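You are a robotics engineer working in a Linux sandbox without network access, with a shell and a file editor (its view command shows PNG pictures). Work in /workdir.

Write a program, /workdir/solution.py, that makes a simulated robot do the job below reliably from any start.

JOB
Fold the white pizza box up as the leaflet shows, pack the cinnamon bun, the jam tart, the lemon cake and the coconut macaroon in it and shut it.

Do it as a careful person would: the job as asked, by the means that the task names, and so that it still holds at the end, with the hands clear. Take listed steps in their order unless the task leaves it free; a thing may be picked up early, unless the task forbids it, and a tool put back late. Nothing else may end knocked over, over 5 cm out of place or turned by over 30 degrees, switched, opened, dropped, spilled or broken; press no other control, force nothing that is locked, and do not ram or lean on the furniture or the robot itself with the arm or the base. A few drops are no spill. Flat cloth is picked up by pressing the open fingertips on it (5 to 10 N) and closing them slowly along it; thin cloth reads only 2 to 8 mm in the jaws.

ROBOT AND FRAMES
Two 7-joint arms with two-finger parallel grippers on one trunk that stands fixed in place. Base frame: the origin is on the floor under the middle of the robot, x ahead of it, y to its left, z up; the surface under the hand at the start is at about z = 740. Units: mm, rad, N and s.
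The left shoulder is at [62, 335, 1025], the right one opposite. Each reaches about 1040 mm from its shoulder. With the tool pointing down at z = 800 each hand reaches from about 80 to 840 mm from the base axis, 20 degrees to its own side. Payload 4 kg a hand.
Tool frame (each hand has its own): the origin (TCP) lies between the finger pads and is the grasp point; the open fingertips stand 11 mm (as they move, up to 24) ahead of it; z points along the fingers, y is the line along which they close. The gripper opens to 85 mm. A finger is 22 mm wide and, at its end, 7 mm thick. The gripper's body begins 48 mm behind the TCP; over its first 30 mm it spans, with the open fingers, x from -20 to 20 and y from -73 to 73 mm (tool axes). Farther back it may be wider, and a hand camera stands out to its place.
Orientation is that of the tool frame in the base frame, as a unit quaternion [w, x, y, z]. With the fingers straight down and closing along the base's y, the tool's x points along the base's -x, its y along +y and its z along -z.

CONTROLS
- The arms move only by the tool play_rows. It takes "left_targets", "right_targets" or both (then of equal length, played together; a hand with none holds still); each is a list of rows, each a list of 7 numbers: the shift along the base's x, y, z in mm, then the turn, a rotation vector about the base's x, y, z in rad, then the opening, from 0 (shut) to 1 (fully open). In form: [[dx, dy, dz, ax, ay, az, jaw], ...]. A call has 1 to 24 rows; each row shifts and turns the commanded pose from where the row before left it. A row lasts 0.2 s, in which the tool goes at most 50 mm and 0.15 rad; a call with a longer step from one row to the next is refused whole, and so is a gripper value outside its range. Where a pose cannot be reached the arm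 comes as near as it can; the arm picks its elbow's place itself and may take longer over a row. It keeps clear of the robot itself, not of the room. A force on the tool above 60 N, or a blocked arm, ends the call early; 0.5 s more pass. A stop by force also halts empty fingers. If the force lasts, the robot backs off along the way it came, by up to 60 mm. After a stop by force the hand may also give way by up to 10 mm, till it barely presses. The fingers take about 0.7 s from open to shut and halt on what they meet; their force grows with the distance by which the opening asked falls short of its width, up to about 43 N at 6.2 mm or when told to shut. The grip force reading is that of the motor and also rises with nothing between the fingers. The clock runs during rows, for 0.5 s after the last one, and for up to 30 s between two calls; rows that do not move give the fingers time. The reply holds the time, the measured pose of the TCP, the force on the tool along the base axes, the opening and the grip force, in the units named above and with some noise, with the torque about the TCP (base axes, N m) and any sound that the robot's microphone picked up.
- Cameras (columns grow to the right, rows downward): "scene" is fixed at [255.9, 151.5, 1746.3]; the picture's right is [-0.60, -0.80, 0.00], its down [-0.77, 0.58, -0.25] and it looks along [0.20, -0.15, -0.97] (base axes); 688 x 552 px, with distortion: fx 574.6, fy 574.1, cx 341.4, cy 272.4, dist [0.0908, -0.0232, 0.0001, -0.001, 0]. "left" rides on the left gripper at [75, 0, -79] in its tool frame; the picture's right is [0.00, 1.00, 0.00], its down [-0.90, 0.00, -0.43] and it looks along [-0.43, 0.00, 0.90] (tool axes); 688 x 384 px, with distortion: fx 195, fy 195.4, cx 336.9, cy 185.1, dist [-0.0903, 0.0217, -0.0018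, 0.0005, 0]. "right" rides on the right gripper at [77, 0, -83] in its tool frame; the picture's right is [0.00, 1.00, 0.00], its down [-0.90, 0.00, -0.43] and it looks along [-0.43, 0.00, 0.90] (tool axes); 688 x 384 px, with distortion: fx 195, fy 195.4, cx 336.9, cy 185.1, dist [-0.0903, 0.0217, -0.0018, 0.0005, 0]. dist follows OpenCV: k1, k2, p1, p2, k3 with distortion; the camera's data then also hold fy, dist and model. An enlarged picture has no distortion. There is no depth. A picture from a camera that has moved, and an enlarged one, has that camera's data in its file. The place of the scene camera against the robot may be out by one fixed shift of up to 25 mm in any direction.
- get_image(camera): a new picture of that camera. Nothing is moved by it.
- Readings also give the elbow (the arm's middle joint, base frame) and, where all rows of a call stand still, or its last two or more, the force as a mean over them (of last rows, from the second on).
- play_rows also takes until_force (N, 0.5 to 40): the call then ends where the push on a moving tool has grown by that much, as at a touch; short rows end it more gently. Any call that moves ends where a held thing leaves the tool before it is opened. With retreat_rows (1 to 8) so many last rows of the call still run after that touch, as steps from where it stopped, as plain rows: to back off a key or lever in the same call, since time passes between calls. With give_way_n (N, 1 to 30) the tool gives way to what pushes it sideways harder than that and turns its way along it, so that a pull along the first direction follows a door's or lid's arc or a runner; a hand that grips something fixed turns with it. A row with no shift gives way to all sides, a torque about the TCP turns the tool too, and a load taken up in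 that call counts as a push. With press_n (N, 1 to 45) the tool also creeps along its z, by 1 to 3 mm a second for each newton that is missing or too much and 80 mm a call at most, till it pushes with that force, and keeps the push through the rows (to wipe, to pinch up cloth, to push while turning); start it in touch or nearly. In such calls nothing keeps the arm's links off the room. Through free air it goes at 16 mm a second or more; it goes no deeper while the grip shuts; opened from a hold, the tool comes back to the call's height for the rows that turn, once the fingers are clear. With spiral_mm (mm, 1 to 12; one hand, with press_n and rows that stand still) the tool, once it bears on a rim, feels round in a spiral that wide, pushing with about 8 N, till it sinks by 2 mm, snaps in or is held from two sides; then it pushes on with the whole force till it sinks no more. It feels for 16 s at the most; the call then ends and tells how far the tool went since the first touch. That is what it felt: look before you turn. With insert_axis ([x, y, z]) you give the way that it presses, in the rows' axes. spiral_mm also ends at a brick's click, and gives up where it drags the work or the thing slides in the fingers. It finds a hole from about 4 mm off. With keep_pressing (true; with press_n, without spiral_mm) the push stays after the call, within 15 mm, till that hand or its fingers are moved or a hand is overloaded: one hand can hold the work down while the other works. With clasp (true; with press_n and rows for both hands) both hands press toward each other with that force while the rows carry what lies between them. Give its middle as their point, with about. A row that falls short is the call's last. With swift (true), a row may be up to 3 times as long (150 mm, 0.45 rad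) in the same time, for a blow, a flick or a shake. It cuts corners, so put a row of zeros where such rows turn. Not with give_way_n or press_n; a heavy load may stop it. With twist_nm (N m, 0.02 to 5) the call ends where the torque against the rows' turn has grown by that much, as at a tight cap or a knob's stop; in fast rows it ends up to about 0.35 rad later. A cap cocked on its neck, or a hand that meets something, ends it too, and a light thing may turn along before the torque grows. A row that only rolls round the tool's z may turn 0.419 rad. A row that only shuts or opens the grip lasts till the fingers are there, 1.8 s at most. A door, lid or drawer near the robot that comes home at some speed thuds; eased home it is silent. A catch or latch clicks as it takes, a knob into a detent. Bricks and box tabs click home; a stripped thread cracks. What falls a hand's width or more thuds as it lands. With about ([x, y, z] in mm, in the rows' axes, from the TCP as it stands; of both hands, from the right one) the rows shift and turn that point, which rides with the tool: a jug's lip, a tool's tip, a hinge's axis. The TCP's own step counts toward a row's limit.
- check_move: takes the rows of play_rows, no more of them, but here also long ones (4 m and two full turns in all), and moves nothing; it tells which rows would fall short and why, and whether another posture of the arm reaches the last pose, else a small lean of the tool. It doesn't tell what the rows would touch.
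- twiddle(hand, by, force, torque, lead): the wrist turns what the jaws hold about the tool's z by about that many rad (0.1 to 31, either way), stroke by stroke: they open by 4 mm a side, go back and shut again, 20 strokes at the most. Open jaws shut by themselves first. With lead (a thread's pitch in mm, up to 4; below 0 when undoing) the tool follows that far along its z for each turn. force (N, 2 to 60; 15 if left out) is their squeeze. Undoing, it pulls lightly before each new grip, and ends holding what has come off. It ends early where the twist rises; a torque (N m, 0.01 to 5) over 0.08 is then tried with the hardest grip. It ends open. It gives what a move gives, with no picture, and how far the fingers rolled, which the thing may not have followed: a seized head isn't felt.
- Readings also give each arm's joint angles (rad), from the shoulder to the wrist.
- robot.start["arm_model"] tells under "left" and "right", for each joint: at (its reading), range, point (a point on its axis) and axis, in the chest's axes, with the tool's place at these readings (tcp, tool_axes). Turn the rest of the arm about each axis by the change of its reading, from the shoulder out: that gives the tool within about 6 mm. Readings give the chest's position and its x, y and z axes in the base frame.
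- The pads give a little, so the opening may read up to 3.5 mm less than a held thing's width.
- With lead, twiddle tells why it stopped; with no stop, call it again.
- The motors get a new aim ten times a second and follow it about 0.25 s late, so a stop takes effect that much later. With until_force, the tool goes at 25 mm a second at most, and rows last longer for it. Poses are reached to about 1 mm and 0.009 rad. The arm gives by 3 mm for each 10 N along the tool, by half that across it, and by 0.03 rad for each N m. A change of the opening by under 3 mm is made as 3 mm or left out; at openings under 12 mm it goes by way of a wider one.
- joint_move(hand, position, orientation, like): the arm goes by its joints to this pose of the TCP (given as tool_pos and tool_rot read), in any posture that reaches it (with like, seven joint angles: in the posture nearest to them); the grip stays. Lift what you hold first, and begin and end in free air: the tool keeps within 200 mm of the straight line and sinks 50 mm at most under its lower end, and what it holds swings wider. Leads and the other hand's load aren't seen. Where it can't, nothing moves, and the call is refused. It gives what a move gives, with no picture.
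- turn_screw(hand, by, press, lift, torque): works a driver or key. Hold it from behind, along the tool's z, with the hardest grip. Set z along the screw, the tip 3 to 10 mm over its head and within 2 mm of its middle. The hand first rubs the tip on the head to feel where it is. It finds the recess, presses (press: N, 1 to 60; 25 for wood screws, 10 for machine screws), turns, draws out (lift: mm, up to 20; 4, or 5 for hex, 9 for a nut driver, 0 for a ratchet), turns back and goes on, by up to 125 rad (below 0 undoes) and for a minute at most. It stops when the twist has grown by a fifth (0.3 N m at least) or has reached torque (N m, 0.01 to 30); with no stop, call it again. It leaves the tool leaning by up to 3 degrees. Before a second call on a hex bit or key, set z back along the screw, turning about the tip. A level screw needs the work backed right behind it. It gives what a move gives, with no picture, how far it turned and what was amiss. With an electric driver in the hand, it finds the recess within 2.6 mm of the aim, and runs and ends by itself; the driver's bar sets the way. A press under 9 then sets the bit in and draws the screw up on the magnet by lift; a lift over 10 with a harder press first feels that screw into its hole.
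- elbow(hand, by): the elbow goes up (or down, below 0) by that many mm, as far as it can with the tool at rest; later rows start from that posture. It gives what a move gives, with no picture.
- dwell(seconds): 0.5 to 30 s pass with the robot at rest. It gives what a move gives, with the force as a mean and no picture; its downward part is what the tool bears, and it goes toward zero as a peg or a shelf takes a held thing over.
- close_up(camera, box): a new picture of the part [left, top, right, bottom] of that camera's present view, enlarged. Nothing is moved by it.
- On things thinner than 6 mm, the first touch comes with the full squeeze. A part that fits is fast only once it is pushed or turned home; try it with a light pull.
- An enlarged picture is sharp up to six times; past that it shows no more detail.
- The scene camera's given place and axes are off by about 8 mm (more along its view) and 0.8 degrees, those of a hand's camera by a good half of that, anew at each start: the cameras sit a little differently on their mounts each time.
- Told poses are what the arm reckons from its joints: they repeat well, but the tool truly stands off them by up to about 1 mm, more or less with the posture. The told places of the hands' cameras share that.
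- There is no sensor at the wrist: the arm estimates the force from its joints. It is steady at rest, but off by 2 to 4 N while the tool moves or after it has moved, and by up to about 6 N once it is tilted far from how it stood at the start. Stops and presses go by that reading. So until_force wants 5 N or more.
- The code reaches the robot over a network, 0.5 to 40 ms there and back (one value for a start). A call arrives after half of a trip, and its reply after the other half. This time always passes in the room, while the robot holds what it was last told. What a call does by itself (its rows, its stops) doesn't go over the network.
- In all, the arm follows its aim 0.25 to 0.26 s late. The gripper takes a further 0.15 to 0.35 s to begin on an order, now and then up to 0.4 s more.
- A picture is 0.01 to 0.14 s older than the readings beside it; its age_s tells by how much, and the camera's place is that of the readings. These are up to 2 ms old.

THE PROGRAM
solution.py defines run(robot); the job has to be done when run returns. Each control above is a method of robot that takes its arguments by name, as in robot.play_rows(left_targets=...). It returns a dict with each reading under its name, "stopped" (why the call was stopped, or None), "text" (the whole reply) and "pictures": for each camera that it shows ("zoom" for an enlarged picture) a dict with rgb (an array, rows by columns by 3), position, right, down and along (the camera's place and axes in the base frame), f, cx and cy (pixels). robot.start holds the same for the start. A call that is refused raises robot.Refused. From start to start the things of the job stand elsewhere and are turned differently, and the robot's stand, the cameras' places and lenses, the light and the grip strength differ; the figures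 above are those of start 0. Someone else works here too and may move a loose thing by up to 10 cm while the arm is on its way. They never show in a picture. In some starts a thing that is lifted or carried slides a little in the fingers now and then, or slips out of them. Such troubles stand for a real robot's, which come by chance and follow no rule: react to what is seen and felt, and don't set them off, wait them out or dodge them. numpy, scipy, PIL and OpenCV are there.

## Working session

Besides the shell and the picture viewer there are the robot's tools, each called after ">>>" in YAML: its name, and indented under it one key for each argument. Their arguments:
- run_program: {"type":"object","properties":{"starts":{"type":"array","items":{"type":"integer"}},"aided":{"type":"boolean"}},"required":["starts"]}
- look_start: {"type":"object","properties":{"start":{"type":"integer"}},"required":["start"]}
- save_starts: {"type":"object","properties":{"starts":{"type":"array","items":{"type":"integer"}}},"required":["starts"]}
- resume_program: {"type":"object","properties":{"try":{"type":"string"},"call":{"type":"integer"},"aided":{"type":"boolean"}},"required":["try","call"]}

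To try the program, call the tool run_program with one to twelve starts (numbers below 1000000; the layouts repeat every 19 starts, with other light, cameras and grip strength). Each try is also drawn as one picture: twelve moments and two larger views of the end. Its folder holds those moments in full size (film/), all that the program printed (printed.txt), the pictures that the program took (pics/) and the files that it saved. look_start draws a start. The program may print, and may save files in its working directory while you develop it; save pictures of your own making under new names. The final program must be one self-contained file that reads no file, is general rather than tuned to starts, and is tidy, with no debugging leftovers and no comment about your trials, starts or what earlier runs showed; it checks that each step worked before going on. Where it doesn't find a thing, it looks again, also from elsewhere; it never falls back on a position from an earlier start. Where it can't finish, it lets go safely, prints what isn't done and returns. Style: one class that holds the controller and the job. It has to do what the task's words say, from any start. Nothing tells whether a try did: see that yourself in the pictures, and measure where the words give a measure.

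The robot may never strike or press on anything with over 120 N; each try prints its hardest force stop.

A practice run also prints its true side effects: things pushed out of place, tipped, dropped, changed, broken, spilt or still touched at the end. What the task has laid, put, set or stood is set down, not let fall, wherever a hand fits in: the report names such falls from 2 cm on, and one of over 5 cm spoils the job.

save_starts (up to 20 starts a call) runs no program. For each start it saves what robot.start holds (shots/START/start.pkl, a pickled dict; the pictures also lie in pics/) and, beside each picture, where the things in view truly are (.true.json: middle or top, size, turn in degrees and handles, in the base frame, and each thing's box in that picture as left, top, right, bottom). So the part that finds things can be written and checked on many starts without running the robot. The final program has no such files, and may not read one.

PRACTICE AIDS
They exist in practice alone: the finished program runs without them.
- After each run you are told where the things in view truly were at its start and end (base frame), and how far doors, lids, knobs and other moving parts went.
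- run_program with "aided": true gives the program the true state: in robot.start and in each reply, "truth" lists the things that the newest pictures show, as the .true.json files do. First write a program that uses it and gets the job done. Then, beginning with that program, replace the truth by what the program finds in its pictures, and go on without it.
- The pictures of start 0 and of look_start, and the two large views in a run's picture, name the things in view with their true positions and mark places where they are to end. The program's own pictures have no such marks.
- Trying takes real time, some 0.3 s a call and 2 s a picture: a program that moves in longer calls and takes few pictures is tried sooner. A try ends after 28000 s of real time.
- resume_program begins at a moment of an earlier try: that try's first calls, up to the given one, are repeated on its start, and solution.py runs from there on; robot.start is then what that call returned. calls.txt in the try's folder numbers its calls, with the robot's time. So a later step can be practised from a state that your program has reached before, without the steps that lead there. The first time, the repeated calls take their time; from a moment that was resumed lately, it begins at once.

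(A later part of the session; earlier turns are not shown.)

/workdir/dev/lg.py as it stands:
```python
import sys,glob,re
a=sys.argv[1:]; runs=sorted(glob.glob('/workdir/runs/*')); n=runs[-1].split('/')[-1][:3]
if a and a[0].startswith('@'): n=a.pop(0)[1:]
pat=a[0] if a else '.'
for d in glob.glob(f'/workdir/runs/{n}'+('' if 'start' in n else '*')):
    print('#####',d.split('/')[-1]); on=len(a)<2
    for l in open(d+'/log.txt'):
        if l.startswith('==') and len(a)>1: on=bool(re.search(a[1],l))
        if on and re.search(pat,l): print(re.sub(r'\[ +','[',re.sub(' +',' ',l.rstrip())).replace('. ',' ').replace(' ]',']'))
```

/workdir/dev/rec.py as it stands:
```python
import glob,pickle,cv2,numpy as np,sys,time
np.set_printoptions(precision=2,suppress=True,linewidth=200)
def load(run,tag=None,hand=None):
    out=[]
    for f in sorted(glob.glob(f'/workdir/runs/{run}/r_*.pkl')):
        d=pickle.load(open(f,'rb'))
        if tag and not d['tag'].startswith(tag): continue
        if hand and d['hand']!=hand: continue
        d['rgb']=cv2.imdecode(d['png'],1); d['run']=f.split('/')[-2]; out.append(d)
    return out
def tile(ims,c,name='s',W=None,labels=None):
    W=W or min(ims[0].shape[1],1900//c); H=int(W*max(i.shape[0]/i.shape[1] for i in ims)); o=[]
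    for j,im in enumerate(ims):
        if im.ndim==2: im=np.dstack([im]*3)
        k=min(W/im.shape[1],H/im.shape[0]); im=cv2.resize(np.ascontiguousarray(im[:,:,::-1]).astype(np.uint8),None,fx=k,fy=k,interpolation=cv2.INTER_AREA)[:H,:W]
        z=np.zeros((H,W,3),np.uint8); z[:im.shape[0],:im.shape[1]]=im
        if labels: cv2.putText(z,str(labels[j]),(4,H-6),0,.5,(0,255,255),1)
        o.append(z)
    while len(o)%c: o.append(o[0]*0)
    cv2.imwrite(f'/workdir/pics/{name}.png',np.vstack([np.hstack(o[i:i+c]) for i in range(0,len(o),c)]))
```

>>> run_program:
  starts: [8,18,14,38,40,43,44,45,47,49]
  aided: true

```text
start 8: the program ran to its end; ended at 885 s after 501 calls; force stops 0; side effects: none; picture: runs/045_start8/film.png
truly, at the start (base frame, mm): white pizza box middle [619.0, -272.0, 741.0], turned 158.0 degrees; cinnamon bun middle [530.0, 26.0, 759.0], turned 48.0 degrees; white pizza box inside top [619.0, -274.0, 743.0], turned 158.0 degrees; jam tart middle [587.0, 88.0, 759.0], turned 128.0 degrees; lemon cake middle [468.0, 82.0, 760.0], turned -152.0 degrees; coconut macaroon middle [524.0, 144.0, 761.0], turned -72.0 degrees; white pizza box right back ear middle [487.0, -333.0, 741.0], turned to 0.0 degrees (shut 90.0, open 0.0); white pizza box back wall middle [580.0, -371.0, 741.0], turned to -0.0 degrees (shut 90.0, open 0.0); white pizza box right lid wing middle [457.0, -434.0, 741.0], turned to 0.0 degrees (shut 90.0, open 0.0); white pizza box lid middle [543.0, -465.0, 741.0], turned to 0.0 degrees (shut 90.0, open 0.0); white pizza box right side middle [525.0, -235.0, 741.0], turned to -0.0 degrees (shut 90.0, open 0.0); white pizza box left back ear middle [674.0, -408.0, 741.0], turned to 0.0 degrees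 (shut 90.0, open 0.0); white pizza box left lid wing middle [626.0, -501.0, 741.0], turned to 0.0 degrees (shut 90.0, open 0.0); white pizza box lid flap middle [508.0, -554.0, 741.0], turned to 0.0 degrees (shut 90.0, open 0.0); small cake board middle [527.0, 85.0, 744.0], turned -132.0 degrees; white pizza box left side middle [714.0, -309.0, 741.0], turned to -0.0 degrees (shut 90.0, open 0.0)
truly, at the end (base frame, mm): white pizza box middle [508.0, -140.0, 741.0], turned -171.0 degrees; cinnamon bun middle [538.0, -165.0, 753.0], turned 48.0 degrees; white pizza box inside top [508.0, -141.0, 743.0], turned -171.0 degrees; jam tart middle [477.0, -118.0, 753.0], turned 129.0 degrees; lemon cake middle [485.0, -173.0, 754.0], turned -152.0 degrees; coconut macaroon middle [532.0, -109.0, 755.0], turned -75.0 degrees; white pizza box right back ear middle [471.0, -223.0, 766.0], turned to 92.9 degrees (shut 90.0, open 0.0); white pizza box back wall middle [520.0, -221.0, 766.0], turned to 87.7 degrees (shut 90.0, open 0.0); white pizza box left back ear middle [568.0, -208.0, 766.0], turned to 93.0 degrees (shut 90.0, open 0.0); white pizza box right side middle [432.0, -151.0, 766.0], turned to 89.6 degrees (shut 90.0, open 0.0); white pizza box lid middle [509.0, -146.0, 792.0], turned to 90.9 degrees (shut 90.0, open 0.0)
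truly, parts that move: white pizza box right back ear turns from 90 (shut) to 0 (open) degrees: 0 at the start, -17.2 to 159.7 on the way, 92.9 at the end; white pizza box back wall turns from 90 (shut) to 0 (open) degrees: -0 at the start, -1.4 to 90.6 on the way, 87.7 at the end; white pizza box right lid wing turns from 90 (shut) to 0 (open) degrees: 0 at the start, 0 to 162 on the way, 94.6 at the end; white pizza box lid turns from 90 (shut) to 0 (open) degrees: 0 at the start, -1.5 to 90.9 on the way, 90.9 at the end; white pizza box right side turns from 90 (shut) to 0 (open) degrees: -0 at the start, -0 to 142.4 on the way, 89.6 at the end; white pizza box left back ear turns from 90 (shut) to 0 (open) degrees: 0 at the start, -72.4 to 162.3 on the way, 93 at the end; white pizza box left lid wing turns from 90 (shut) to 0 (open) degrees: 0 at the start, 0 to 166.2 on the way, 97.1 at the end; white pizza box lid flap turns from 90 (shut) to 0 (open) degrees: 0 at the start, -2.1 to 110.3 on the way, 88.6 at the end

start 18: the program ran to its end; ended at 803 s after 457 calls; force stops 0; side effects: none; picture: runs/045_start18/film.png
truly, at the start (base frame, mm): white pizza box middle [382.0, -202.0, 741.0], turned 11.0 degrees; cinnamon bun middle [509.0, 250.0, 759.0], turned 133.0 degrees; white pizza box inside top [382.0, -201.0, 743.0], turned 11.0 degrees; jam tart middle [452.0, 312.0, 759.0], turned -147.0 degrees; lemon cake middle [448.0, 193.0, 760.0], turned -67.0 degrees; coconut macaroon middle [390.0, 254.0, 761.0], turned 13.0 degrees; small cake board middle [450.0, 252.0, 744.0], turned -47.0 degrees; white pizza box right back ear middle [461.0, -79.0, 741.0], turned to 0.0 degrees (shut 90.0, open 0.0); white pizza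 box back wall middle [362.0, -98.0, 741.0], turned to -0.0 degrees (shut 90.0, open 0.0); white pizza box right lid wing middle [431.0, 22.0, 741.0], turned to 0.0 degrees (shut 90.0, open 0.0); white pizza box right side middle [481.0, -183.0, 741.0], turned to -0.0 degrees (shut 90.0, open 0.0); white pizza box lid middle [342.0, 1.0, 741.0], turned to 0.0 degrees (shut 90.0, open 0.0); white pizza box left back ear middle [263.0, -118.0, 741.0], turned to 0.0 degrees (shut 90.0, open 0.0); white pizza box left lid wing middle [252.0, -13.0, 741.0], turned to 0.0 degrees (shut 90.0, open 0.0); white pizza box lid flap middle [323.0, 96.0, 741.0], turned to 0.0 degrees (shut 90.0, open 0.0); pizza box leaflet middle [757.0, -156.0, 873.0], turned -78.0 degrees
truly, at the end (base frame, mm): white pizza box middle [415.0, -206.0, 741.0], turned -1.0 degrees; cinnamon bun middle [509.0, 250.0, 759.0], turned 133.0 degrees; white pizza box inside top [415.0, -204.0, 743.0], turned -1.0 degrees; jam tart middle [452.0, 312.0, 759.0], turned -147.0 degrees; lemon cake middle [448.0, 193.0, 760.0], turned -67.0 degrees; coconut macaroon middle [390.0, 254.0, 761.0], turned 13.0 degrees; white pizza box left lid wing middle [347.0, -51.0, 848.0], turned to 97.0 degrees (shut 90.0, open 0.0); white pizza box left side middle [338.0, -205.0, 766.0], turned to 90.0 degrees (shut 90.0, open 0.0); white pizza box left back ear middle [366.0, -131.0, 766.0], turned to 98.5 degrees (shut 90.0, open 0.0); white pizza box wall top middle [414.0, -284.0, 791.0], turned to 82.2 degrees (shut 90.0, open 0.0); white pizza box lid flap middle [417.0, 0.0, 912.0], turned to 62.7 degrees (shut 90.0, open 0.0); white pizza box lid middle [416.0, -40.0, 834.0], turned to 8.4 degrees (shut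 90.0, open 0.0); white pizza box inner wall middle [414.0, -281.0, 767.0], turned to 96.9 degrees (shut 90.0, open 0.0); white pizza box front wall middle [414.0, -288.0, 766.0], turned to 89.5 degrees (shut 90.0, open 0.0); white pizza box back wall middle [416.0, -106.0, 758.0], turned to 42.4 degrees (shut 90.0, open 0.0); white pizza box right lid wing middle [486.0, -53.0, 848.0], turned to 96.1 degrees (shut 90.0, open 0.0)
truly, parts that move: white pizza box right back ear turns from 90 (shut) to 0 (open) degrees: 0 at the start, -71.9 to 159.7 on the way, 90.1 at the end; white pizza box back wall turns from 90 (shut) to 0 (open) degrees: -0 at the start, -0.3 to 83 on the way, 42.4 at the end; white pizza box right lid wing turns from 90 (shut) to 0 (open) degrees: 0 at the start, 0 to 164.4 on the way, 96.1 at the end; white pizza box right side turns from 90 (shut) to 0 (open) degrees: -0 at the start, -0 to 158.9 on the way, 90.4 at the end; white pizza box lid turns from 90 (shut) to 0 (open) degrees: 0 at the start, -1.6 to 22 on the way, 8.4 at the end; white pizza box left back ear turns from 90 (shut) to 0 (open) degrees: 0 at the start, -73 to 168.5 on the way, 98.5 at the end; white pizza box left lid wing turns from 90 (shut) to 0 (open) degrees: 0 at the start, 0 to 166.1 on the way, 97 at the end; white pizza box lid flap turns from 90 (shut) to 0 (open) degrees: 0 at the start, -2 to 110.3 on the way, 62.7 at the end

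start 14: the program ran to its end; ended at 928 s after 513 calls; force stops 0; side effects: none; picture: runs/045_start14/film.png
truly, at the start (base frame, mm): white pizza box middle [611.0, -271.0, 741.0], turned -155.0 degrees; cinnamon bun middle [538.0, 165.0, 759.0], turned -165.0 degrees; white pizza box inside top [612.0, -272.0, 743.0], turned -155.0 degrees; jam tart middle [457.0, 144.0, 759.0], turned -85.0 degrees; lemon cake middle [560.0, 83.0, 760.0], turned -5.0 degrees; coconut macaroon middle [478.0, 62.0, 761.0], turned 75.0 degrees; white pizza box right front ear middle [474.0, -217.0, 742.0], turned to 0.0 degrees (shut 90.0, open 0.0); white pizza box right side middle [520.0, -314.0, 741.0], turned to 0.0 degrees (shut 90.0, open 0.0); small cake board middle [508.0, 114.0, 744.0], turned 15.0 degrees; white pizza box front wall middle [566.0, -175.0, 742.0], turned to 0.0 degrees (shut 90.0, open 0.0); white pizza box wall top middle [554.0, -150.0, 742.0], turned to 0.0 degrees (shut 90.0, open 0.0); white pizza box inner wall middle [542.0, -125.0, 742.0], turned to 0.0 degrees (shut 90.0, open 0.0); white pizza box right back ear middle [566.0, -410.0, 741.0], turned to 0.0 degrees (shut 90.0, open 0.0); white pizza box back wall middle [657.0, -367.0, 742.0], turned to 0.1 degrees (shut 90.0, open 0.0); white pizza box left front ear middle [656.0, -130.0, 741.0], turned to -0.0 degrees (shut 90.0, open 0.0); white pizza box left side middle [703.0, -227.0, 741.0], turned to 0.0 degrees (shut 90.0, open 0.0)
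truly, at the end (base frame, mm): white pizza box middle [536.0, -107.0, 741.0], turned -177.0 degrees; cinnamon bun middle [565.0, -136.0, 753.0], turned -166.0 degrees; white pizza box inside top [536.0, -108.0, 743.0], turned -177.0 degrees; jam tart middle [506.0, -82.0, 753.0], turned -87.0 degrees; lemon cake middle [511.0, -136.0, 754.0], turned -5.0 degrees; coconut macaroon middle [563.0, -79.0, 755.0], turned 75.0 degrees; white pizza box right back ear middle [492.0, -187.0, 766.0], turned to 91.2 degrees (shut 90.0, open 0.0); white pizza box back wall middle [541.0, -189.0, 766.0], turned to 87.5 degrees (shut 90.0, open 0.0); white pizza box left back ear middle [589.0, -182.0, 766.0], turned to 90.1 degrees (shut 90.0, open 0.0)
truly, parts that move: white pizza box right front ear turns from 90 (shut) to 0 (open) degrees: 0 at the start, -73.9 to 145.4 on the way, 89.6 at the end; white pizza box right side turns from 90 (shut) to 0 (open) degrees: 0 at the start, 0 to 159.5 on the way, 89.8 at the end; white pizza box front wall turns from 90 (shut) to 0 (open) degrees: 0 at the start, 0 to 90.6 on the way, 89.4 at the end; white pizza box wall top turns from 90 (shut) to 0 (open) degrees: 0 at the start, -1.2 to 95 on the way, 91.6 at the end; white pizza box inner wall turns from 90 (shut) to 0 (open) degrees: 0 at the start, -0.9 to 121.1 on the way, 87.5 at the end; white pizza box right back ear turns from 90 (shut) to 0 (open) degrees: 0 at the start, -73.9 to 171.2 on the way, 91.2 at the end; white pizza box back wall turns from 90 (shut) to 0 (open) degrees: 0.1 at the start, -0.6 to 90.5 on the way, 87.5 at the end; white pizza box left front ear turns from 90 (shut) to 0 (open) degrees: -0 at the start, -71.2 to 153 on the way, 89.6 at the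 end

start 38: the program ran to its end; ended at 842 s after 471 calls; force stops 0; side effects: none; picture: runs/045_start38/film.png
truly, at the start (base frame, mm): white pizza box middle [530.0, -80.0, 741.0], turned 164.0 degrees; cinnamon bun middle [423.0, 157.0, 759.0], turned 9.0 degrees; white pizza box inside top [529.0, -82.0, 743.0], turned 164.0 degrees; jam tart middle [506.0, 170.0, 759.0], turned 89.0 degrees; lemon cake middle [410.0, 240.0, 760.0], turned 169.0 degrees; coconut macaroon middle [492.0, 253.0, 761.0], turned -111.0 degrees; white pizza box back wall middle [501.0, -183.0, 741.0], turned to -0.0 degrees (shut 90.0, open 0.0); small cake board middle [458.0, 205.0, 744.0], turned -171.0 degrees; white pizza box left side middle [627.0, -108.0, 741.0], turned to -0.0 degrees (shut 90.0, open 0.0); white pizza box left back ear middle [598.0, -210.0, 741.0], turned to 0.0 degrees (shut 90.0, open 0.0); white pizza box right side middle [432.0, -53.0, 741.0], turned to -0.0 degrees (shut 90.0, open 0.0); white pizza box right back ear middle [404.0, -155.0, 741.0], turned to 0.0 degrees (shut 90.0, open 0.0); white pizza box front wall middle [558.0, 22.0, 741.0], turned to -0.0 degrees (shut 90.0, open 0.0); white pizza box lid middle [473.0, -280.0, 741.0], turned to 0.0 degrees (shut 90.0, open 0.0); white pizza box left front ear middle [656.0, -4.0, 741.0], turned to -0.0 degrees (shut 90.0, open 0.0); white pizza box wall top middle [566.0, 49.0, 741.0], turned to -0.0 degrees (shut 90.0, open 0.0)
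truly, at the end (base frame, mm): white pizza box middle [505.0, -66.0, 741.0], turned -179.0 degrees; cinnamon bun middle [533.0, -95.0, 753.0], turned 9.0 degrees; white pizza box inside top [505.0, -68.0, 743.0], turned -179.0 degrees; jam tart middle [476.0, -40.0, 753.0], turned 91.0 degrees; lemon cake middle [479.0, -94.0, 754.0], turned 171.0 degrees; coconut macaroon middle [532.0, -40.0, 755.0], turned -111.0 degrees; small cake board middle [458.0, 205.0, 744.0], turned -171.0 degrees; white pizza box right back ear middle [457.0, -145.0, 766.0], turned to 91.0 degrees (shut 90.0, open 0.0); white pizza box back wall middle [507.0, -149.0, 766.0], turned to 87.5 degrees (shut 90.0, open 0.0)
truly, parts that move: white pizza box back wall turns from 90 (shut) to 0 (open) degrees: -0 at the start, -1.1 to 90.5 on the way, 87.5 at the end; white pizza box left side turns from 90 (shut) to 0 (open) degrees: -0 at the start, -0 to 159 on the way, 89.1 at the end; white pizza box left back ear turns from 90 (shut) to 0 (open) degrees: 0 at the start, -72.3 to 161.4 on the way, 89.9 at the end; white pizza box right side turns from 90 (shut) to 0 (open) degrees: -0 at the start, -0 to 150.3 on the way, 89.1 at the end; white pizza box right back ear turns from 90 (shut) to 0 (open) degrees: 0 at the start, -42 to 159.8 on the way, 91 at the end; white pizza box front wall turns from 90 (shut) to 0 (open) degrees: -0 at the start, -0 to 90.6 on the way, 89.4 at the end; white pizza box lid turns from 90 (shut) to 0 (open) degrees: 0 at the start, -1.5 to 91.3 on the way, 91.3 at the end; white pizza box left front ear turns from 90 (shut) to 0 (open) degrees: -0 at the start, -72.4 to 148.2 on the way, 89.6 at the end

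start 40: the program ran to its end; ended at 920 s after 520 calls; force stops 1, the hardest at 60 N; side effects: none; picture: runs/045_start40/film.png
truly, at the start (base frame, mm): white pizza box middle [507.0, -249.0, 741.0], turned -168.0 degrees; cinnamon bun middle [438.0, 136.0, 759.0], turned -15.0 degrees; white pizza box inside top [507.0, -251.0, 743.0], turned -168.0 degrees; jam tart middle [519.0, 115.0, 759.0], turned 65.0 degrees; lemon cake middle [459.0, 218.0, 760.0], turned 145.0 degrees; coconut macaroon middle [540.0, 196.0, 761.0], turned -135.0 degrees; small cake board middle [489.0, 166.0, 744.0], turned 165.0 degrees; white pizza box right side middle [408.0, -271.0, 741.0], turned to -0.0 degrees (shut 90.0, open 0.0); white pizza box front wall middle [484.0, -145.0, 741.0], turned to -0.0 degrees (shut 90.0, open 0.0); white pizza box left side middle [606.0, -228.0, 741.0], turned to -0.0 degrees (shut 90.0, open 0.0); white pizza box back wall middle [529.0, -353.0, 741.0], turned to -0.0 degrees (shut 90.0, open 0.0); white pizza box wall top middle [478.0, -118.0, 741.0], turned to -0.0 degrees (shut 90.0, open 0.0); white pizza box right front ear middle [385.0, -166.0, 741.0], turned to -0.0 degrees (shut 90.0, open 0.0); white pizza box right back ear middle [430.0, -374.0, 741.0], turned to 0.0 degrees (shut 90.0, open 0.0); white pizza box inner wall middle [472.0, -91.0, 741.0], turned to 0.0 degrees (shut 90.0, open 0.0); white pizza box left front ear middle [583.0, -123.0, 741.0], turned to -0.0 degrees (shut 90.0, open 0.0)
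truly, at the end (base frame, mm): white pizza box middle [489.0, -64.0, 741.0], turned 180.0 degrees; cinnamon bun middle [517.0, -94.0, 753.0], turned -15.0 degrees; white pizza box inside top [489.0, -65.0, 743.0], turned 180.0 degrees; jam tart middle [462.0, -37.0, 753.0], turned 64.0 degrees; lemon cake middle [462.0, -94.0, 754.0], turned 146.0 degrees; coconut macaroon middle [517.0, -38.0, 755.0], turned -124.0 degrees; white pizza box right back ear middle [439.0, -141.0, 766.0], turned to 91.0 degrees (shut 90.0, open 0.0); small cake board middle [489.0, 166.0, 744.0], turned 165.0 degrees; white pizza box back wall middle [489.0, -146.0, 766.0], turned to 87.5 degrees (shut 90.0, open 0.0)
truly, parts that move: white pizza box right side turns from 90 (shut) to 0 (open) degrees: -0 at the start, -0 to 151.6 on the way, 89.6 at the end; white pizza box front wall turns from 90 (shut) to 0 (open) degrees: -0 at the start, -0 to 90.6 on the way, 89.4 at the end; white pizza box left side turns from 90 (shut) to 0 (open) degrees: -0 at the start, -0 to 158.9 on the way, 90.6 at the end; white pizza box back wall turns from 90 (shut) to 0 (open) degrees: -0 at the start, -0 to 90.5 on the way, 87.5 at the end; white pizza box wall top turns from 90 (shut) to 0 (open) degrees: -0 at the start, -2.3 to 95.6 on the way, 91 at the end; white pizza box right front ear turns from 90 (shut) to 0 (open) degrees: -0 at the start, -47.5 to 149.1 on the way, 89.6 at the end; white pizza box right back ear turns from 90 (shut) to 0 (open) degrees: 0 at the start, -47.5 to 156.8 on the way, 91 at the end; white pizza box inner wall turns from 90 (shut) to 0 (open) degrees: 0 at the start, 0 to 108.4 on the way, 88.2 at the end

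start 43: the program ran to its end; ended at 875 s after 497 calls; force stops 0; side effects: none; picture: runs/045_start43/film.png
truly, at the start (base frame, mm): white pizza box middle [417.0, -92.0, 741.0], turned 160.0 degrees; cinnamon bun middle [390.0, 277.0, 759.0], turned 28.0 degrees; white pizza box inside top [417.0, -93.0, 743.0], turned 160.0 degrees; jam tart middle [465.0, 316.0, 759.0], turned 108.0 degrees; lemon cake middle [351.0, 351.0, 760.0], turned -172.0 degrees; coconut macaroon middle [425.0, 390.0, 761.0], turned -92.0 degrees; white pizza box right front ear middle [360.0, 44.0, 741.0], turned to -0.0 degrees (shut 90.0, open 0.0); white pizza box front wall middle [454.0, 8.0, 741.0], turned to -0.0 degrees (shut 90.0, open 0.0); white pizza box wall top middle [464.0, 34.0, 741.0], turned to -0.0 degrees (shut 90.0, open 0.0); white pizza box right side middle [322.0, -57.0, 741.0], turned to -0.0 degrees (shut 90.0, open 0.0); white pizza box inner wall middle [473.0, 60.0, 741.0], turned to 0.0 degrees (shut 90.0, open 0.0); small cake board middle [408.0, 333.0, 744.0], turned -152.0 degrees; white pizza box left front ear middle [549.0, -26.0, 741.0], turned to -0.0 degrees (shut 90.0, open 0.0); white pizza box right back ear middle [286.0, -156.0, 741.0], turned to 0.0 degrees (shut 90.0, open 0.0); white pizza box left side middle [512.0, -127.0, 741.0], turned to -0.0 degrees (shut 90.0, open 0.0); white pizza box back wall middle [381.0, -192.0, 741.0], turned to -0.0 degrees (shut 90.0, open 0.0)
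truly, at the end (base frame, mm): white pizza box middle [410.0, 100.0, 741.0], turned -179.0 degrees; cinnamon bun middle [437.0, 71.0, 753.0], turned 33.0 degrees; white pizza box inside top [410.0, 99.0, 743.0], turned -179.0 degrees; jam tart middle [381.0, 125.0, 753.0], turned 108.0 degrees; lemon cake middle [381.0, 69.0, 754.0], turned -173.0 degrees; coconut macaroon middle [436.0, 127.0, 755.0], turned -91.0 degrees; small cake board middle [408.0, 333.0, 744.0], turned -152.0 degrees; small red t-shirt middle [673.0, -451.0, 772.0], its own corners (two of the hem, then the upper outer ends) [[594.0, -455.0, 741.0], [666.0, -447.0, 741.0], [722.0, -549.0, 741.0], [618.0, -374.0, 741.0]], the middle of its top edge [757.0, -473.0, 745.0], 20% lying open; white pizza box wall top middle [408.0, 179.0, 791.0], turned to 78.6 degrees (shut 90.0, open 0.0); white pizza box front wall middle [408.0, 182.0, 766.0], turned to 89.5 degrees (shut 90.0, open 0.0); white pizza box lid flap middle [408.0, 171.0, 775.0], turned to 88.4 degrees (shut 90.0, open 0.0); white pizza box inner wall middle [408.0, 175.0, 768.0], turned to 100.4 degrees (shut 90.0, open 0.0); white pizza box left front ear middle [455.0, 180.0, 766.0], turned to 89.6 degrees (shut 90.0, open 0.0)
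truly, parts that move: white pizza box right front ear turns from 90 (shut) to 0 (open) degrees: -0 at the start, -71.4 to 152.7 on the way, 89.6 at the end; white pizza box front wall turns from 90 (shut) to 0 (open) degrees: -0 at the start, -0 to 90.5 on the way, 89.5 at the end; white pizza box wall top turns from 90 (shut) to 0 (open) degrees: -0 at the start, -0 to 98 on the way, 78.6 at the end; white pizza box right side turns from 90 (shut) to 0 (open) degrees: -0 at the start, -0 to 158.7 on the way, 90 at the end; white pizza box inner wall turns from 90 (shut) to 0 (open) degrees: 0 at the start, -4.9 to 109.3 on the way, 100.4 at the end; white pizza box left front ear turns from 90 (shut) to 0 (open) degrees: -0 at the start, -73.4 to 147.9 on the way, 89.6 at the end; white pizza box right back ear turns from 90 (shut) to 0 (open) degrees: 0 at the start, -71.4 to 159.7 on the way, 92.7 at the end; white pizza box left side turns from 90 (shut) to 0 (open) degrees: -0 at the start, -0 to 159.3 on the way, 90 at the end

start 44: the program ran to its end; ended at 893 s after 510 calls; force stops 0; side effects: none; picture: runs/045_start44/film.png
truly, at the start (base frame, mm): white pizza box middle [588.0, -57.0, 741.0], turned 166.0 degrees; cinnamon bun middle [502.0, 245.0, 759.0], turned 13.0 degrees; white pizza box inside top [587.0, -59.0, 743.0], turned 166.0 degrees; jam tart middle [584.0, 264.0, 759.0], turned 93.0 degrees; lemon cake middle [483.0, 327.0, 760.0], turned 173.0 degrees; coconut macaroon middle [565.0, 346.0, 761.0], turned -107.0 degrees; white pizza box right back ear middle [465.0, -136.0, 741.0], turned to 0.0 degrees (shut 90.0, open 0.0); white pizza box right side middle [489.0, -33.0, 741.0], turned to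 -0.0 degrees (shut 90.0, open 0.0); small cake board middle [533.0, 296.0, 744.0], turned -167.0 degrees; white pizza box back wall middle [563.0, -160.0, 741.0], turned to -0.0 degrees (shut 90.0, open 0.0); white pizza box right lid wing middle [450.0, -240.0, 741.0], turned to 0.0 degrees (shut 90.0, open 0.0); white pizza box lid middle [539.0, -258.0, 741.0], turned to 0.0 degrees (shut 90.0, open 0.0); white pizza box right front ear middle [515.0, 71.0, 741.0], turned to -0.0 degrees (shut 90.0, open 0.0); white pizza box front wall middle [613.0, 46.0, 741.0], turned to -0.0 degrees (shut 90.0, open 0.0); white pizza box left back ear middle [661.0, -184.0, 741.0], turned to 0.0 degrees (shut 90.0, open 0.0); white pizza box left side middle [686.0, -81.0, 741.0], turned to -0.0 degrees (shut 90.0, open 0.0)
truly, at the end (base frame, mm): white pizza box middle [517.0, -44.0, 741.0], turned -179.0 degrees; cinnamon bun middle [546.0, -73.0, 753.0], turned 13.0 degrees; white pizza box inside top [517.0, -46.0, 743.0], turned -179.0 degrees; jam tart middle [488.0, -18.0, 753.0], turned 91.0 degrees; lemon cake middle [490.0, -75.0, 754.0], turned -174.0 degrees; coconut macaroon middle [542.0, -18.0, 755.0], turned -108.0 degrees; small cake board middle [533.0, 296.0, 744.0], turned -167.0 degrees; white pizza box right back ear middle [469.0, -124.0, 766.0], turned to 89.4 degrees (shut 90.0, open 0.0)
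truly, parts that move: white pizza box right back ear turns from 90 (shut) to 0 (open) degrees: 0 at the start, -70.6 to 159 on the way, 89.4 at the end; white pizza box right side turns from 90 (shut) to 0 (open) degrees: -0 at the start, -0 to 158.4 on the way, 89.5 at the end; white pizza box back wall turns from 90 (shut) to 0 (open) degrees: -0 at the start, -0.3 to 90.5 on the way, 87.3 at the end; white pizza box right lid wing turns from 90 (shut) to 0 (open) degrees: 0 at the start, 0 to 164.9 on the way, 96.5 at the end; white pizza box lid turns from 90 (shut) to 0 (open) degrees: 0 at the start, -1.5 to 90.9 on the way, 90.9 at the end; white pizza box right front ear turns from 90 (shut) to 0 (open) degrees: -0 at the start, -70.6 to 147.1 on the way, 89.6 at the end; white pizza box front wall turns from 90 (shut) to 0 (open) degrees: -0 at the start, -0 to 90.6 on the way, 89.4 at the end; white pizza box left back ear turns from 90 (shut) to 0 (open) degrees: 0 at the start, -70 to 156.6 on the way, 89.5 at the end

start 45: the program ran to its end; ended at 633 s after 371 calls; force stops 0; side effects: cake box lid is still touched; picture: runs/045_start45/film.png
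truly, at the start (base frame, mm): white pizza box middle [369.0, -206.0, 741.0], turned -146.0 degrees; cinnamon bun middle [333.0, 201.0, 759.0], turned -98.0 degrees; white pizza box inside top [370.0, -208.0, 743.0], turned -146.0 degrees; jam tart middle [321.0, 117.0, 759.0], turned -18.0 degrees; lemon cake middle [417.0, 189.0, 760.0], turned 62.0 degrees; coconut macaroon middle [404.0, 105.0, 761.0], turned 142.0 degrees; white pizza box left lid wing middle [561.0, -331.0, 741.0], turned to 0.0 degrees (shut 90.0, open 0.0); white pizza box left back ear middle [511.0, -238.0, 741.0], turned to 0.0 degrees (shut 90.0, open 0.0); white pizza box lid middle [483.0, -379.0, 741.0], turned to 0.0 degrees (shut 90.0, open 0.0); pizza box leaflet middle [729.0, -184.0, 873.0], turned -93.0 degrees; white pizza box back wall middle [427.0, -295.0, 741.0], turned to -0.0 degrees (shut 90.0, open 0.0); white pizza box lid flap middle [537.0, -459.0, 741.0], turned to 0.0 degrees (shut 90.0, open 0.0); white pizza box left side middle [453.0, -150.0, 741.0], turned to -0.0 degrees (shut 90.0, open 0.0); white pizza box right lid wing middle [410.0, -432.0, 741.0], turned to 0.0 degrees (shut 90.0, open 0.0); white pizza box right back ear middle [343.0, -350.0, 741.0], turned to 0.0 degrees (shut 90.0, open 0.0); small cake board middle [369.0, 153.0, 744.0], turned 82.0 degrees
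truly, at the end (base frame, mm): white pizza box middle [389.0, -228.0, 743.0], turned -165.0 degrees; cinnamon bun middle [333.0, 201.0, 759.0], turned -98.0 degrees; jam tart middle [321.0, 117.0, 759.0], turned -18.0 degrees; lemon cake middle [417.0, 189.0, 760.0], turned 62.0 degrees; coconut macaroon middle [404.0, 105.0, 761.0], turned 142.0 degrees; white pizza box right lid wing middle [356.0, -455.0, 741.0], turned to 0.0 degrees (shut 90.0, open 0.0); white pizza box back wall middle [417.0, -331.0, 741.0], turned to 0.8 degrees (shut 90.0, open 0.0); white pizza box lid middle [443.0, -428.0, 741.0], turned to 0.0 degrees (shut 90.0, open 0.0); white pizza box right back ear middle [362.0, -316.0, 766.0], turned to 91.9 degrees (shut 90.0, open 0.0); white pizza box left back ear middle [456.0, -291.0, 765.0], turned to 91.3 degrees (shut 90.0, open 0.0); white pizza box left lid wing middle [532.0, -408.0, 742.0], turned to 0.1 degrees (shut 90.0, open 0.0); white pizza box lid flap middle [465.0, -511.0, 759.0], turned to 62.2 degrees (shut 90.0, open 0.0); white pizza box right side middle [315.0, -248.0, 767.0], turned to 89.7 degrees (shut 90.0, open 0.0); white pizza box left side middle [463.0, -209.0, 767.0], turned to 91.3 degrees (shut 90.0, open 0.0); white pizza box inner wall middle [370.0, -156.0, 768.0], turned to 87.4 degrees (shut 90.0, open 0.0); white pizza box wall top middle [369.0, -153.0, 793.0], turned to 91.7 degrees (shut 90.0, open 0.0)
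truly, parts that move: white pizza box left lid wing turns from 90 (shut) to 0 (open) degrees: 0 at the start, 0 to 0.1 on the way, 0.1 at the end; white pizza box left back ear turns from 90 (shut) to 0 (open) degrees: 0 at the start, -74.9 to 159.9 on the way, 91.3 at the end; white pizza box lid turns from 90 (shut) to 0 (open) degrees: 0 at the start, -0.8 to 11 on the way, 0 at the end; white pizza box back wall turns from 90 (shut) to 0 (open) degrees: -0 at the start, -1 to 81.5 on the way, 0.8 at the end; white pizza box lid flap turns from 90 (shut) to 0 (open) degrees: 0 at the start, -1.8 to 109.8 on the way, 62.2 at the end; white pizza box left side turns from 90 (shut) to 0 (open) degrees: -0 at the start, -0 to 159.8 on the way, 91.3 at the end; white pizza box right lid wing turns from 90 (shut) to 0 (open) degrees: 0 at the start, 0 to 0.1 on the way, 0 at the end; white pizza box right back ear turns from 90 (shut) to 0 (open) degrees: 0 at the start, -39.9 to 156.9 on the way, 91.9 at the end

start 47: the program ran to its end; ended at 622 s after 368 calls; force stops 0; side effects: cake box lid is still touched; picture: runs/045_start47/film.png
truly, at the start (base frame, mm): white pizza box middle [399.0, -257.0, 741.0], turned 161.0 degrees; cinnamon bun middle [447.0, 43.0, 759.0], turned 69.0 degrees; white pizza box inside top [399.0, -259.0, 743.0], turned 161.0 degrees; jam tart middle [477.0, 122.0, 759.0], turned 149.0 degrees; lemon cake middle [368.0, 74.0, 760.0], turned -131.0 degrees; coconut macaroon middle [399.0, 152.0, 761.0], turned -51.0 degrees; small cake board middle [423.0, 98.0, 744.0], turned -111.0 degrees; white pizza box left side middle [495.0, -290.0, 741.0], turned to -0.0 degrees (shut 90.0, open 0.0);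 white pizza box left front ear middle [530.0, -189.0, 741.0], turned to -0.0 degrees (shut 90.0, open 0.0); white pizza box front wall middle [434.0, -157.0, 741.0], turned to -0.0 degrees (shut 90.0, open 0.0); white pizza box left back ear middle [460.0, -390.0, 741.0], turned to 0.0 degrees (shut 90.0, open 0.0); white pizza box wall top middle [443.0, -130.0, 741.0], turned to -0.0 degrees (shut 90.0, open 0.0); white pizza box back wall middle [364.0, -357.0, 741.0], turned to -0.0 degrees (shut 90.0, open 0.0); white pizza box inner wall middle [452.0, -104.0, 741.0], turned to 0.0 degrees (shut 90.0, open 0.0); pizza box leaflet middle [739.0, -200.0, 873.0], turned -97.0 degrees; white pizza box right side middle [304.0, -224.0, 741.0], turned to -0.0 degrees (shut 90.0, open 0.0)
truly, at the end (base frame, mm): white pizza box middle [450.0, -228.0, 743.0], turned -177.0 degrees; cinnamon bun middle [447.0, 43.0, 759.0], turned 69.0 degrees; jam tart middle [477.0, 122.0, 759.0], turned 149.0 degrees; lemon cake middle [368.0, 74.0, 760.0], turned -131.0 degrees; coconut macaroon middle [399.0, 152.0, 761.0], turned -51.0 degrees; white pizza box right lid wing middle [369.0, -442.0, 741.0], turned to 0.0 degrees (shut 90.0, open 0.0); white pizza box back wall middle [455.0, -334.0, 741.0], turned to 1.0 degrees (shut 90.0, open 0.0); white pizza box lid middle [460.0, -435.0, 741.0], turned to 0.0 degrees (shut 90.0, open 0.0); white pizza box left back ear middle [502.0, -304.0, 766.0], turned to 89.2 degrees (shut 90.0, open 0.0); white pizza box right back ear middle [404.0, -306.0, 767.0], turned to 95.4 degrees (shut 90.0, open 0.0); white pizza box left lid wing middle [551.0, -434.0, 742.0], turned to 0.1 degrees (shut 90.0, open 0.0); white pizza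 box lid flap middle [464.0, -520.0, 759.0], turned to 62.3 degrees (shut 90.0, open 0.0); white pizza box right side middle [373.0, -232.0, 768.0], turned to 88.9 degrees (shut 90.0, open 0.0); white pizza box left side middle [526.0, -225.0, 768.0], turned to 90.7 degrees (shut 90.0, open 0.0); white pizza box inner wall middle [446.0, -154.0, 770.0], turned to 94.2 degrees (shut 90.0, open 0.0); white pizza box wall top middle [446.0, -150.0, 794.0], turned to 85.0 degrees (shut 90.0, open 0.0)
truly, parts that move: white pizza box left side turns from 90 (shut) to 0 (open) degrees: -0 at the start, -0 to 159.6 on the way, 90.7 at the end; white pizza box left front ear turns from 90 (shut) to 0 (open) degrees: -0 at the start, -74.4 to 151.2 on the way, 89.6 at the end; white pizza box front wall turns from 90 (shut) to 0 (open) degrees: -0 at the start, -0 to 90.6 on the way, 89.4 at the end; white pizza box left back ear turns from 90 (shut) to 0 (open) degrees: 0 at the start, -74.4 to 162.7 on the way, 89.2 at the end; white pizza box wall top turns from 90 (shut) to 0 (open) degrees: -0 at the start, -1.5 to 97.4 on the way, 85 at the end; white pizza box back wall turns from 90 (shut) to 0 (open) degrees: -0 at the start, -0.3 to 82.2 on the way, 1 at the end; white pizza box inner wall turns from 90 (shut) to 0 (open) degrees: 0 at the start, 0 to 109.4 on the way, 94.2 at the end; white pizza box right side turns from 90 (shut) to 0 (open) degrees: -0 at the start, -0 to 151.5 on the way, 88.9 at the end

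start 49: the program ran to its end; ended at 904 s after 506 calls; force stops 0; side effects: sale bun was dropped, not set down; cinnamon bun was let fall 9 cm into its place; picture: runs/045_start49/film.png
truly, at the start (base frame, mm): white pizza box middle [561.0, -197.0, 741.0], turned -146.0 degrees; cinnamon bun middle [639.0, 41.0, 759.0], turned -1.0 degrees; white pizza box inside top [562.0, -199.0, 743.0], turned -146.0 degrees; jam tart middle [723.0, 39.0, 759.0], turned 79.0 degrees; lemon cake middle [641.0, 125.0, 760.0], turned 159.0 degrees; coconut macaroon middle [725.0, 123.0, 761.0], turned -121.0 degrees; white pizza box right side middle [477.0, -254.0, 741.0], turned to -0.0 degrees (shut 90.0, open 0.0); white pizza box right front ear middle [417.0, -165.0, 741.0], turned to -0.0 degrees (shut 90.0, open 0.0); white pizza box front wall middle [502.0, -109.0, 741.0], turned to -0.0 degrees (shut 90.0, open 0.0); white pizza box right back ear middle [537.0, -341.0, 741.0], turned to 0.0 degrees (shut 90.0, open 0.0); white pizza box back wall middle [621.0, -285.0, 741.0], turned to -0.0 degrees (shut 90.0, open 0.0); white pizza box wall top middle [486.0, -86.0, 741.0], turned to -0.0 degrees (shut 90.0, open 0.0); white pizza box inner wall middle [471.0, -63.0, 741.0], turned to 0.0 degrees (shut 90.0, open 0.0); white pizza box left side middle [645.0, -140.0, 741.0], turned to -0.0 degrees (shut 90.0, open 0.0); white pizza box left front ear middle [585.0, -51.0, 741.0], turned to -0.0 degrees (shut 90.0, open 0.0); white pizza box left back ear middle [704.0, -228.0, 741.0], turned to 0.0 degrees (shut 90.0, open 0.0)
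truly, at the end (base frame, mm): white pizza box middle [530.0, -110.0, 741.0], turned -177.0 degrees; cinnamon bun middle [559.0, -138.0, 753.0], turned 65.0 degrees; white pizza box inside top [530.0, -111.0, 743.0], turned -177.0 degrees; jam tart middle [502.0, -87.0, 753.0], turned 79.0 degrees; lemon cake middle [503.0, -141.0, 754.0], turned 159.0 degrees; coconut macaroon middle [555.0, -83.0, 755.0], turned -119.0 degrees; white pizza box right back ear middle [485.0, -189.0, 766.0], turned to 92.4 degrees (shut 90.0, open 0.0); white pizza box back wall middle [534.0, -192.0, 766.0], turned to 87.6 degrees (shut 90.0, open 0.0); white pizza box left back ear middle [583.0, -185.0, 766.0], turned to 92.2 degrees (shut 90.0, open 0.0); white pizza box right lid wing middle [460.0, -116.0, 773.0], turned to 95.5 degrees (shut 90.0, open 0.0)
truly, parts that move: white pizza box right side turns from 90 (shut) to 0 (open) degrees: -0 at the start, -0 to 159.4 on the way, 89.9 at the end; white pizza box right front ear turns from 90 (shut) to 0 (open) degrees: -0 at the start, -73.9 to 148.7 on the way, 89.6 at the end; white pizza box front wall turns from 90 (shut) to 0 (open) degrees: -0 at the start, -0 to 90.6 on the way, 89.4 at the end; white pizza box right back ear turns from 90 (shut) to 0 (open) degrees: 0 at the start, -73.8 to 170.9 on the way, 92.4 at the end; white pizza box back wall turns from 90 (shut) to 0 (open) degrees: -0 at the start, -0.3 to 90.8 on the way, 87.6 at the end; white pizza box wall top turns from 90 (shut) to 0 (open) degrees: -0 at the start, -3.4 to 97.1 on the way, 90.3 at the end; white pizza box inner wall turns from 90 (shut) to 0 (open) degrees: 0 at the start, 0 to 109.3 on the way, 88.9 at the end; white pizza box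 left side turns from 90 (shut) to 0 (open) degrees: -0 at the start, -0 to 159.3 on the way, 89.6 at the end
```

```bash
cd /workdir; python3 dev/lg.py @045_start45 . fold_lid | cut -c1-200 | head -14;  python3 dev/lg.py @045_start47 'push|\|' fold_lid | cut -c1-200 | head -5; python3 dev/lg.py @045_start18 . pack_all | cut -c1-150 | head -30; python3 dev/lg.py @045_start49 . pack_all | cut -c1-170 | head -16
```

```text
##### 045_start45
== fold_lid call 295 t 517.6
298 see stand_up 0.86 mv0 err(-0.1,0.3,-0.1)
302 push l[0.6 166.6 6.4] P[3 -1 -31] r[63.8 205.6 8.5] P[0 -1 -4] w56.9/0.8 box(0.1,-0.3,0.1 tilt1) FL62
 |8 r19 N0 T-4
305 see lift_edge 0.76 mv0 err(-0.3,0.3,-0.0)
309 see stand_up 0.82 mv0 err(-0.3,0.2,-0.1)
313 push l[0.8 166.7 6.4] P[3 1 -31] r[62.4 205.4 8.9] P[0 0 1] w56.9/0.1 box(0.3,-0.2,0.1 tilt1)
 |10 r18 N-0 T1
316 see lift_edge 0.75 mv0 err(-0.3,0.3,-0.0)
320 see stand_up 0.84 mv0 err(-0.2,0.2,-0.1)
324 push l[0.7 166.8 6.4] P[3 -1 -31] r[69.2 205.1 8.2] P[-1 2 -3] w56.9/1.5 box(0.2,-0.2,0.1 tilt1)
 |5 r25 N1 T-3
327 see lift_edge 0.77 mv0 err(-0.1,0.3,0.0)
##### 045_start47
298 push l[0.7 167.2 7.4] P[1 1 -26] r[72.4 204.9 7.5] P[0 0 -3] w56.2/0.1 box(-0.1,-0.6,0.0 tilt1) FL62
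 |4 r28 N-0 T-3
309 push l[0.8 167 7.4] P[3 -1 -24] r[64.1 204.6 8.7] P[-2 -1 -3] w57.0/0.0 box(-0.1,-0.7,0.1 tilt1)
 |9 r20 N3 T-2
##### 045_start18
== pack_all call 431 t 755.5
434 wide cinnamon bun 0.79 [-89.2 456.5] err[1 1.]
437 close cinnamon bun 0.41 [-115.2 453.7] err[-25 -1.8]
439 wide cinnamon bun 0.61 [-116.2 454.7] err[-26 -0.8]
442 close cinnamon bun 0.44 [-116.2 454.7] err[-26 -0.8]
444 wide cinnamon bun 0.46 [-58.7 521.2] err[31.6 65.7]
446 wide cinnamon bun 0.29 [183.1 127.4] err[273.3 -328.1]
448 wide cinnamon bun 0.55 [54.8 458.3] err[145 2.8]
451 close cinnamon bun 0.61 [57.8 460.2] err[148 4.7]
453 wide cinnamon bun 0.45 [-31.7 397] err[58.5 -58.5]
455 wide cinnamon bun 0.44 [-96 480.6] err[-5.8 25.1]
457 wide cinnamon bun 0.46 [190.3 145.4] err[280.5 -310.1]
FAILED JobFailed('the cinnamon bun is not to be seen')
real 1379 sim 803.0
##### 045_start49
== pack_all call 386 t 683.3
389 wide cinnamon bun 0.81 [-107.1 -158.9] err[2.9 -4.1]
392 close cinnamon bun 0.96 [-109 -154.9] err[1 -0.]
394 hover cinnamon bun 0.89 [-110.9 -152.8] err[-0.9 2]
 ! 395 play_rows ['pack_all', 'pack', 'pick'] ["stopped in row 15 (left hand): the force on the tool changed by as much as was asked; the commanded pose now lies on the r
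395 touch l[-106.2 -156.9 8.9] P[0 -1 -3] w63.3/0.2 box(1.2,-2.2,0.4)
396 grip cinnamon bun l[-109.1 -154.9 11.3] P[1 -1 -1] w46.4/1.9 box(1.2,-2.2,0.4)
 ! 398 play_rows ['pack', 'find_pastry', 'look_down_on'] ['stopped in row 1 (left hand): the held thing left the tool; the commanded pose is now the measured one']
401 wide cinnamon bun 0.98 [-107.1 -154.2] err[-0.1 -0.3]
404 close cinnamon bun 0.96 [-106 -152.2] err[0.9 1.7]
406 hover cinnamon bun 0.92 [-108 -152.2] err[-1.1 1.7]
 ! 407 play_rows ['pack_all', 'pack', 'pick'] ["stopped in row 15 (left hand): the force on the tool changed by as much as was asked; the commanded pose now lies on the r
407 touch l[-105.9 -152.8 9] P[1 0 -3] w62.9/1.0 box(1.2,-2.2,0.4)
408 grip cinnamon bun l[-105.7 -151.9 11.9] P[0 -3 -3] w46.0/2.0 box(1.2,-2.2,0.4)
 ! 411 play_rows ['pack', 'find_pastry', 'look_down_on'] ['heard: thud']
```

```bash
cd /workdir; for r in runs/04[25]_*; do echo -n "${r#runs/} "; grep -E "^[0-9]+ (grip|placed)" $r/log.txt | sed -E 's/^[0-9]+ (grip (...)|(p)laced).* (w[0-9.\/]+).*/\2\3 \4/' | tr '\n' ' '; echo; done; cd dev; python3 - <<'E'
from rec import *
R=[r for r in load('045_start18') if r['n'] in(434,437,439,451)]; print(R[0]['self']['white'])
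tile([r['rgb'] for r in R],4)
E
```

```text
042_start1 cin w44.7/20.1 cin w45.2/0.8 p w45.2/0.9 jam w44.7/1.8 p w44.7/2.5 lem w42.9/2.6 p w42.3/2.5 coc w42.3/3.3 p w42.3/2.7 
042_start12 cin w46.5/2.2 p w46.0/1.3 jam w39.1/10.9 p w44.9/1.7 lem w43.2/2.0 p w43.7/2.5 coc w42.8/2.3 p w42.8/2.4 
042_start14 cin w46.1/1.4 p w46.1/1.8 jam w45.1/1.7 p w44.9/2.0 lem w43.2/2.2 p w43.2/2.0 coc w42.5/2.9 p w42.5/2.6 
042_start15 cin w46.0/2.0 p w46.0/1.6 jam w45.2/2.2 p w45.6/2.2 lem w42.8/2.7 p w42.8/2.8 coc w42.4/3.1 p w42.4/2.6 
042_start16 cin w45.2/1.8 p w45.2/2.0 jam w44.8/0.9 p w44.8/1.0 lem w42.8/2.9 p w42.8/2.3 coc w44.8/0.1 coc w42.0/4.0 p w41.6/2.5 
042_start18 
042_start3 cin w46.1/1.4 p w45.6/1.3 jam w45.1/2.0 p w45.1/2.1 lem w43.2/2.4 p w43.2/2.0 coc w41.9/2.1 p w41.9/2.1 
042_start8 
045_start14 cin w46.3/2.8 p w45.6/1.9 jam w44.9/0.9 p w44.9/1.3 lem w43.2/2.5 p w43.2/2.1 coc w42.5/2.9 p w42.5/2.6 
045_start18 
045_start38 cin w44.4/3.8 p w44.0/2.1 jam w44.8/1.5 p w44.8/1.5 lem w41.2/18.8 p w42.8/2.9 coc w42.4/2.4 p w42.4/2.0 
045_start40 cin w45.1/11.4 cin w45.6/2.3 p w45.1/1.9 jam w45.1/2.1 p w45.1/1.7 lem w41.5/3.9 p w41.5/3.4 coc w39.1/15.9 coc w42.0/1.7 p w42.0/1.2 
045_start43 cin w46.4/2.3 cin w46.0/1.9 p w46.0/1.3 jam w45.6/1.8 p w45.6/2.6 lem w43.3/2.6 p w43.3/2.2 coc w42.4/2.8 p w42.4/2.5 
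045_start44 cin w46.1/1.9 p w46.1/1.7 jam w45.1/1.6 p w44.4/1.7 lem w43.2/2.3 p w42.7/2.3 coc w42.7/3.3 coc w42.5/3.0 p w42.5/2.6 
045_start45 
045_start47 
045_start49 cin w46.4/1.9 cin w46.0/2.0 cin w46.0/1.7 p w46.0/1.6 jam w45.2/1.8 p w45.2/2.3 lem w42.8/1.7 p w42.8/1.9 coc w42.4/1.6 p w42.0/2.8 
045_start8 cin w46.1/2.7 p w46.1/2.5 jam w39.6/18.3 p w44.6/1.9 lem w43.2/2.8 p w43.2/3.0 coc w41.0/0.0 coc w42.5/3.3 p w42.5/2.8 
[0.   0.07]
```

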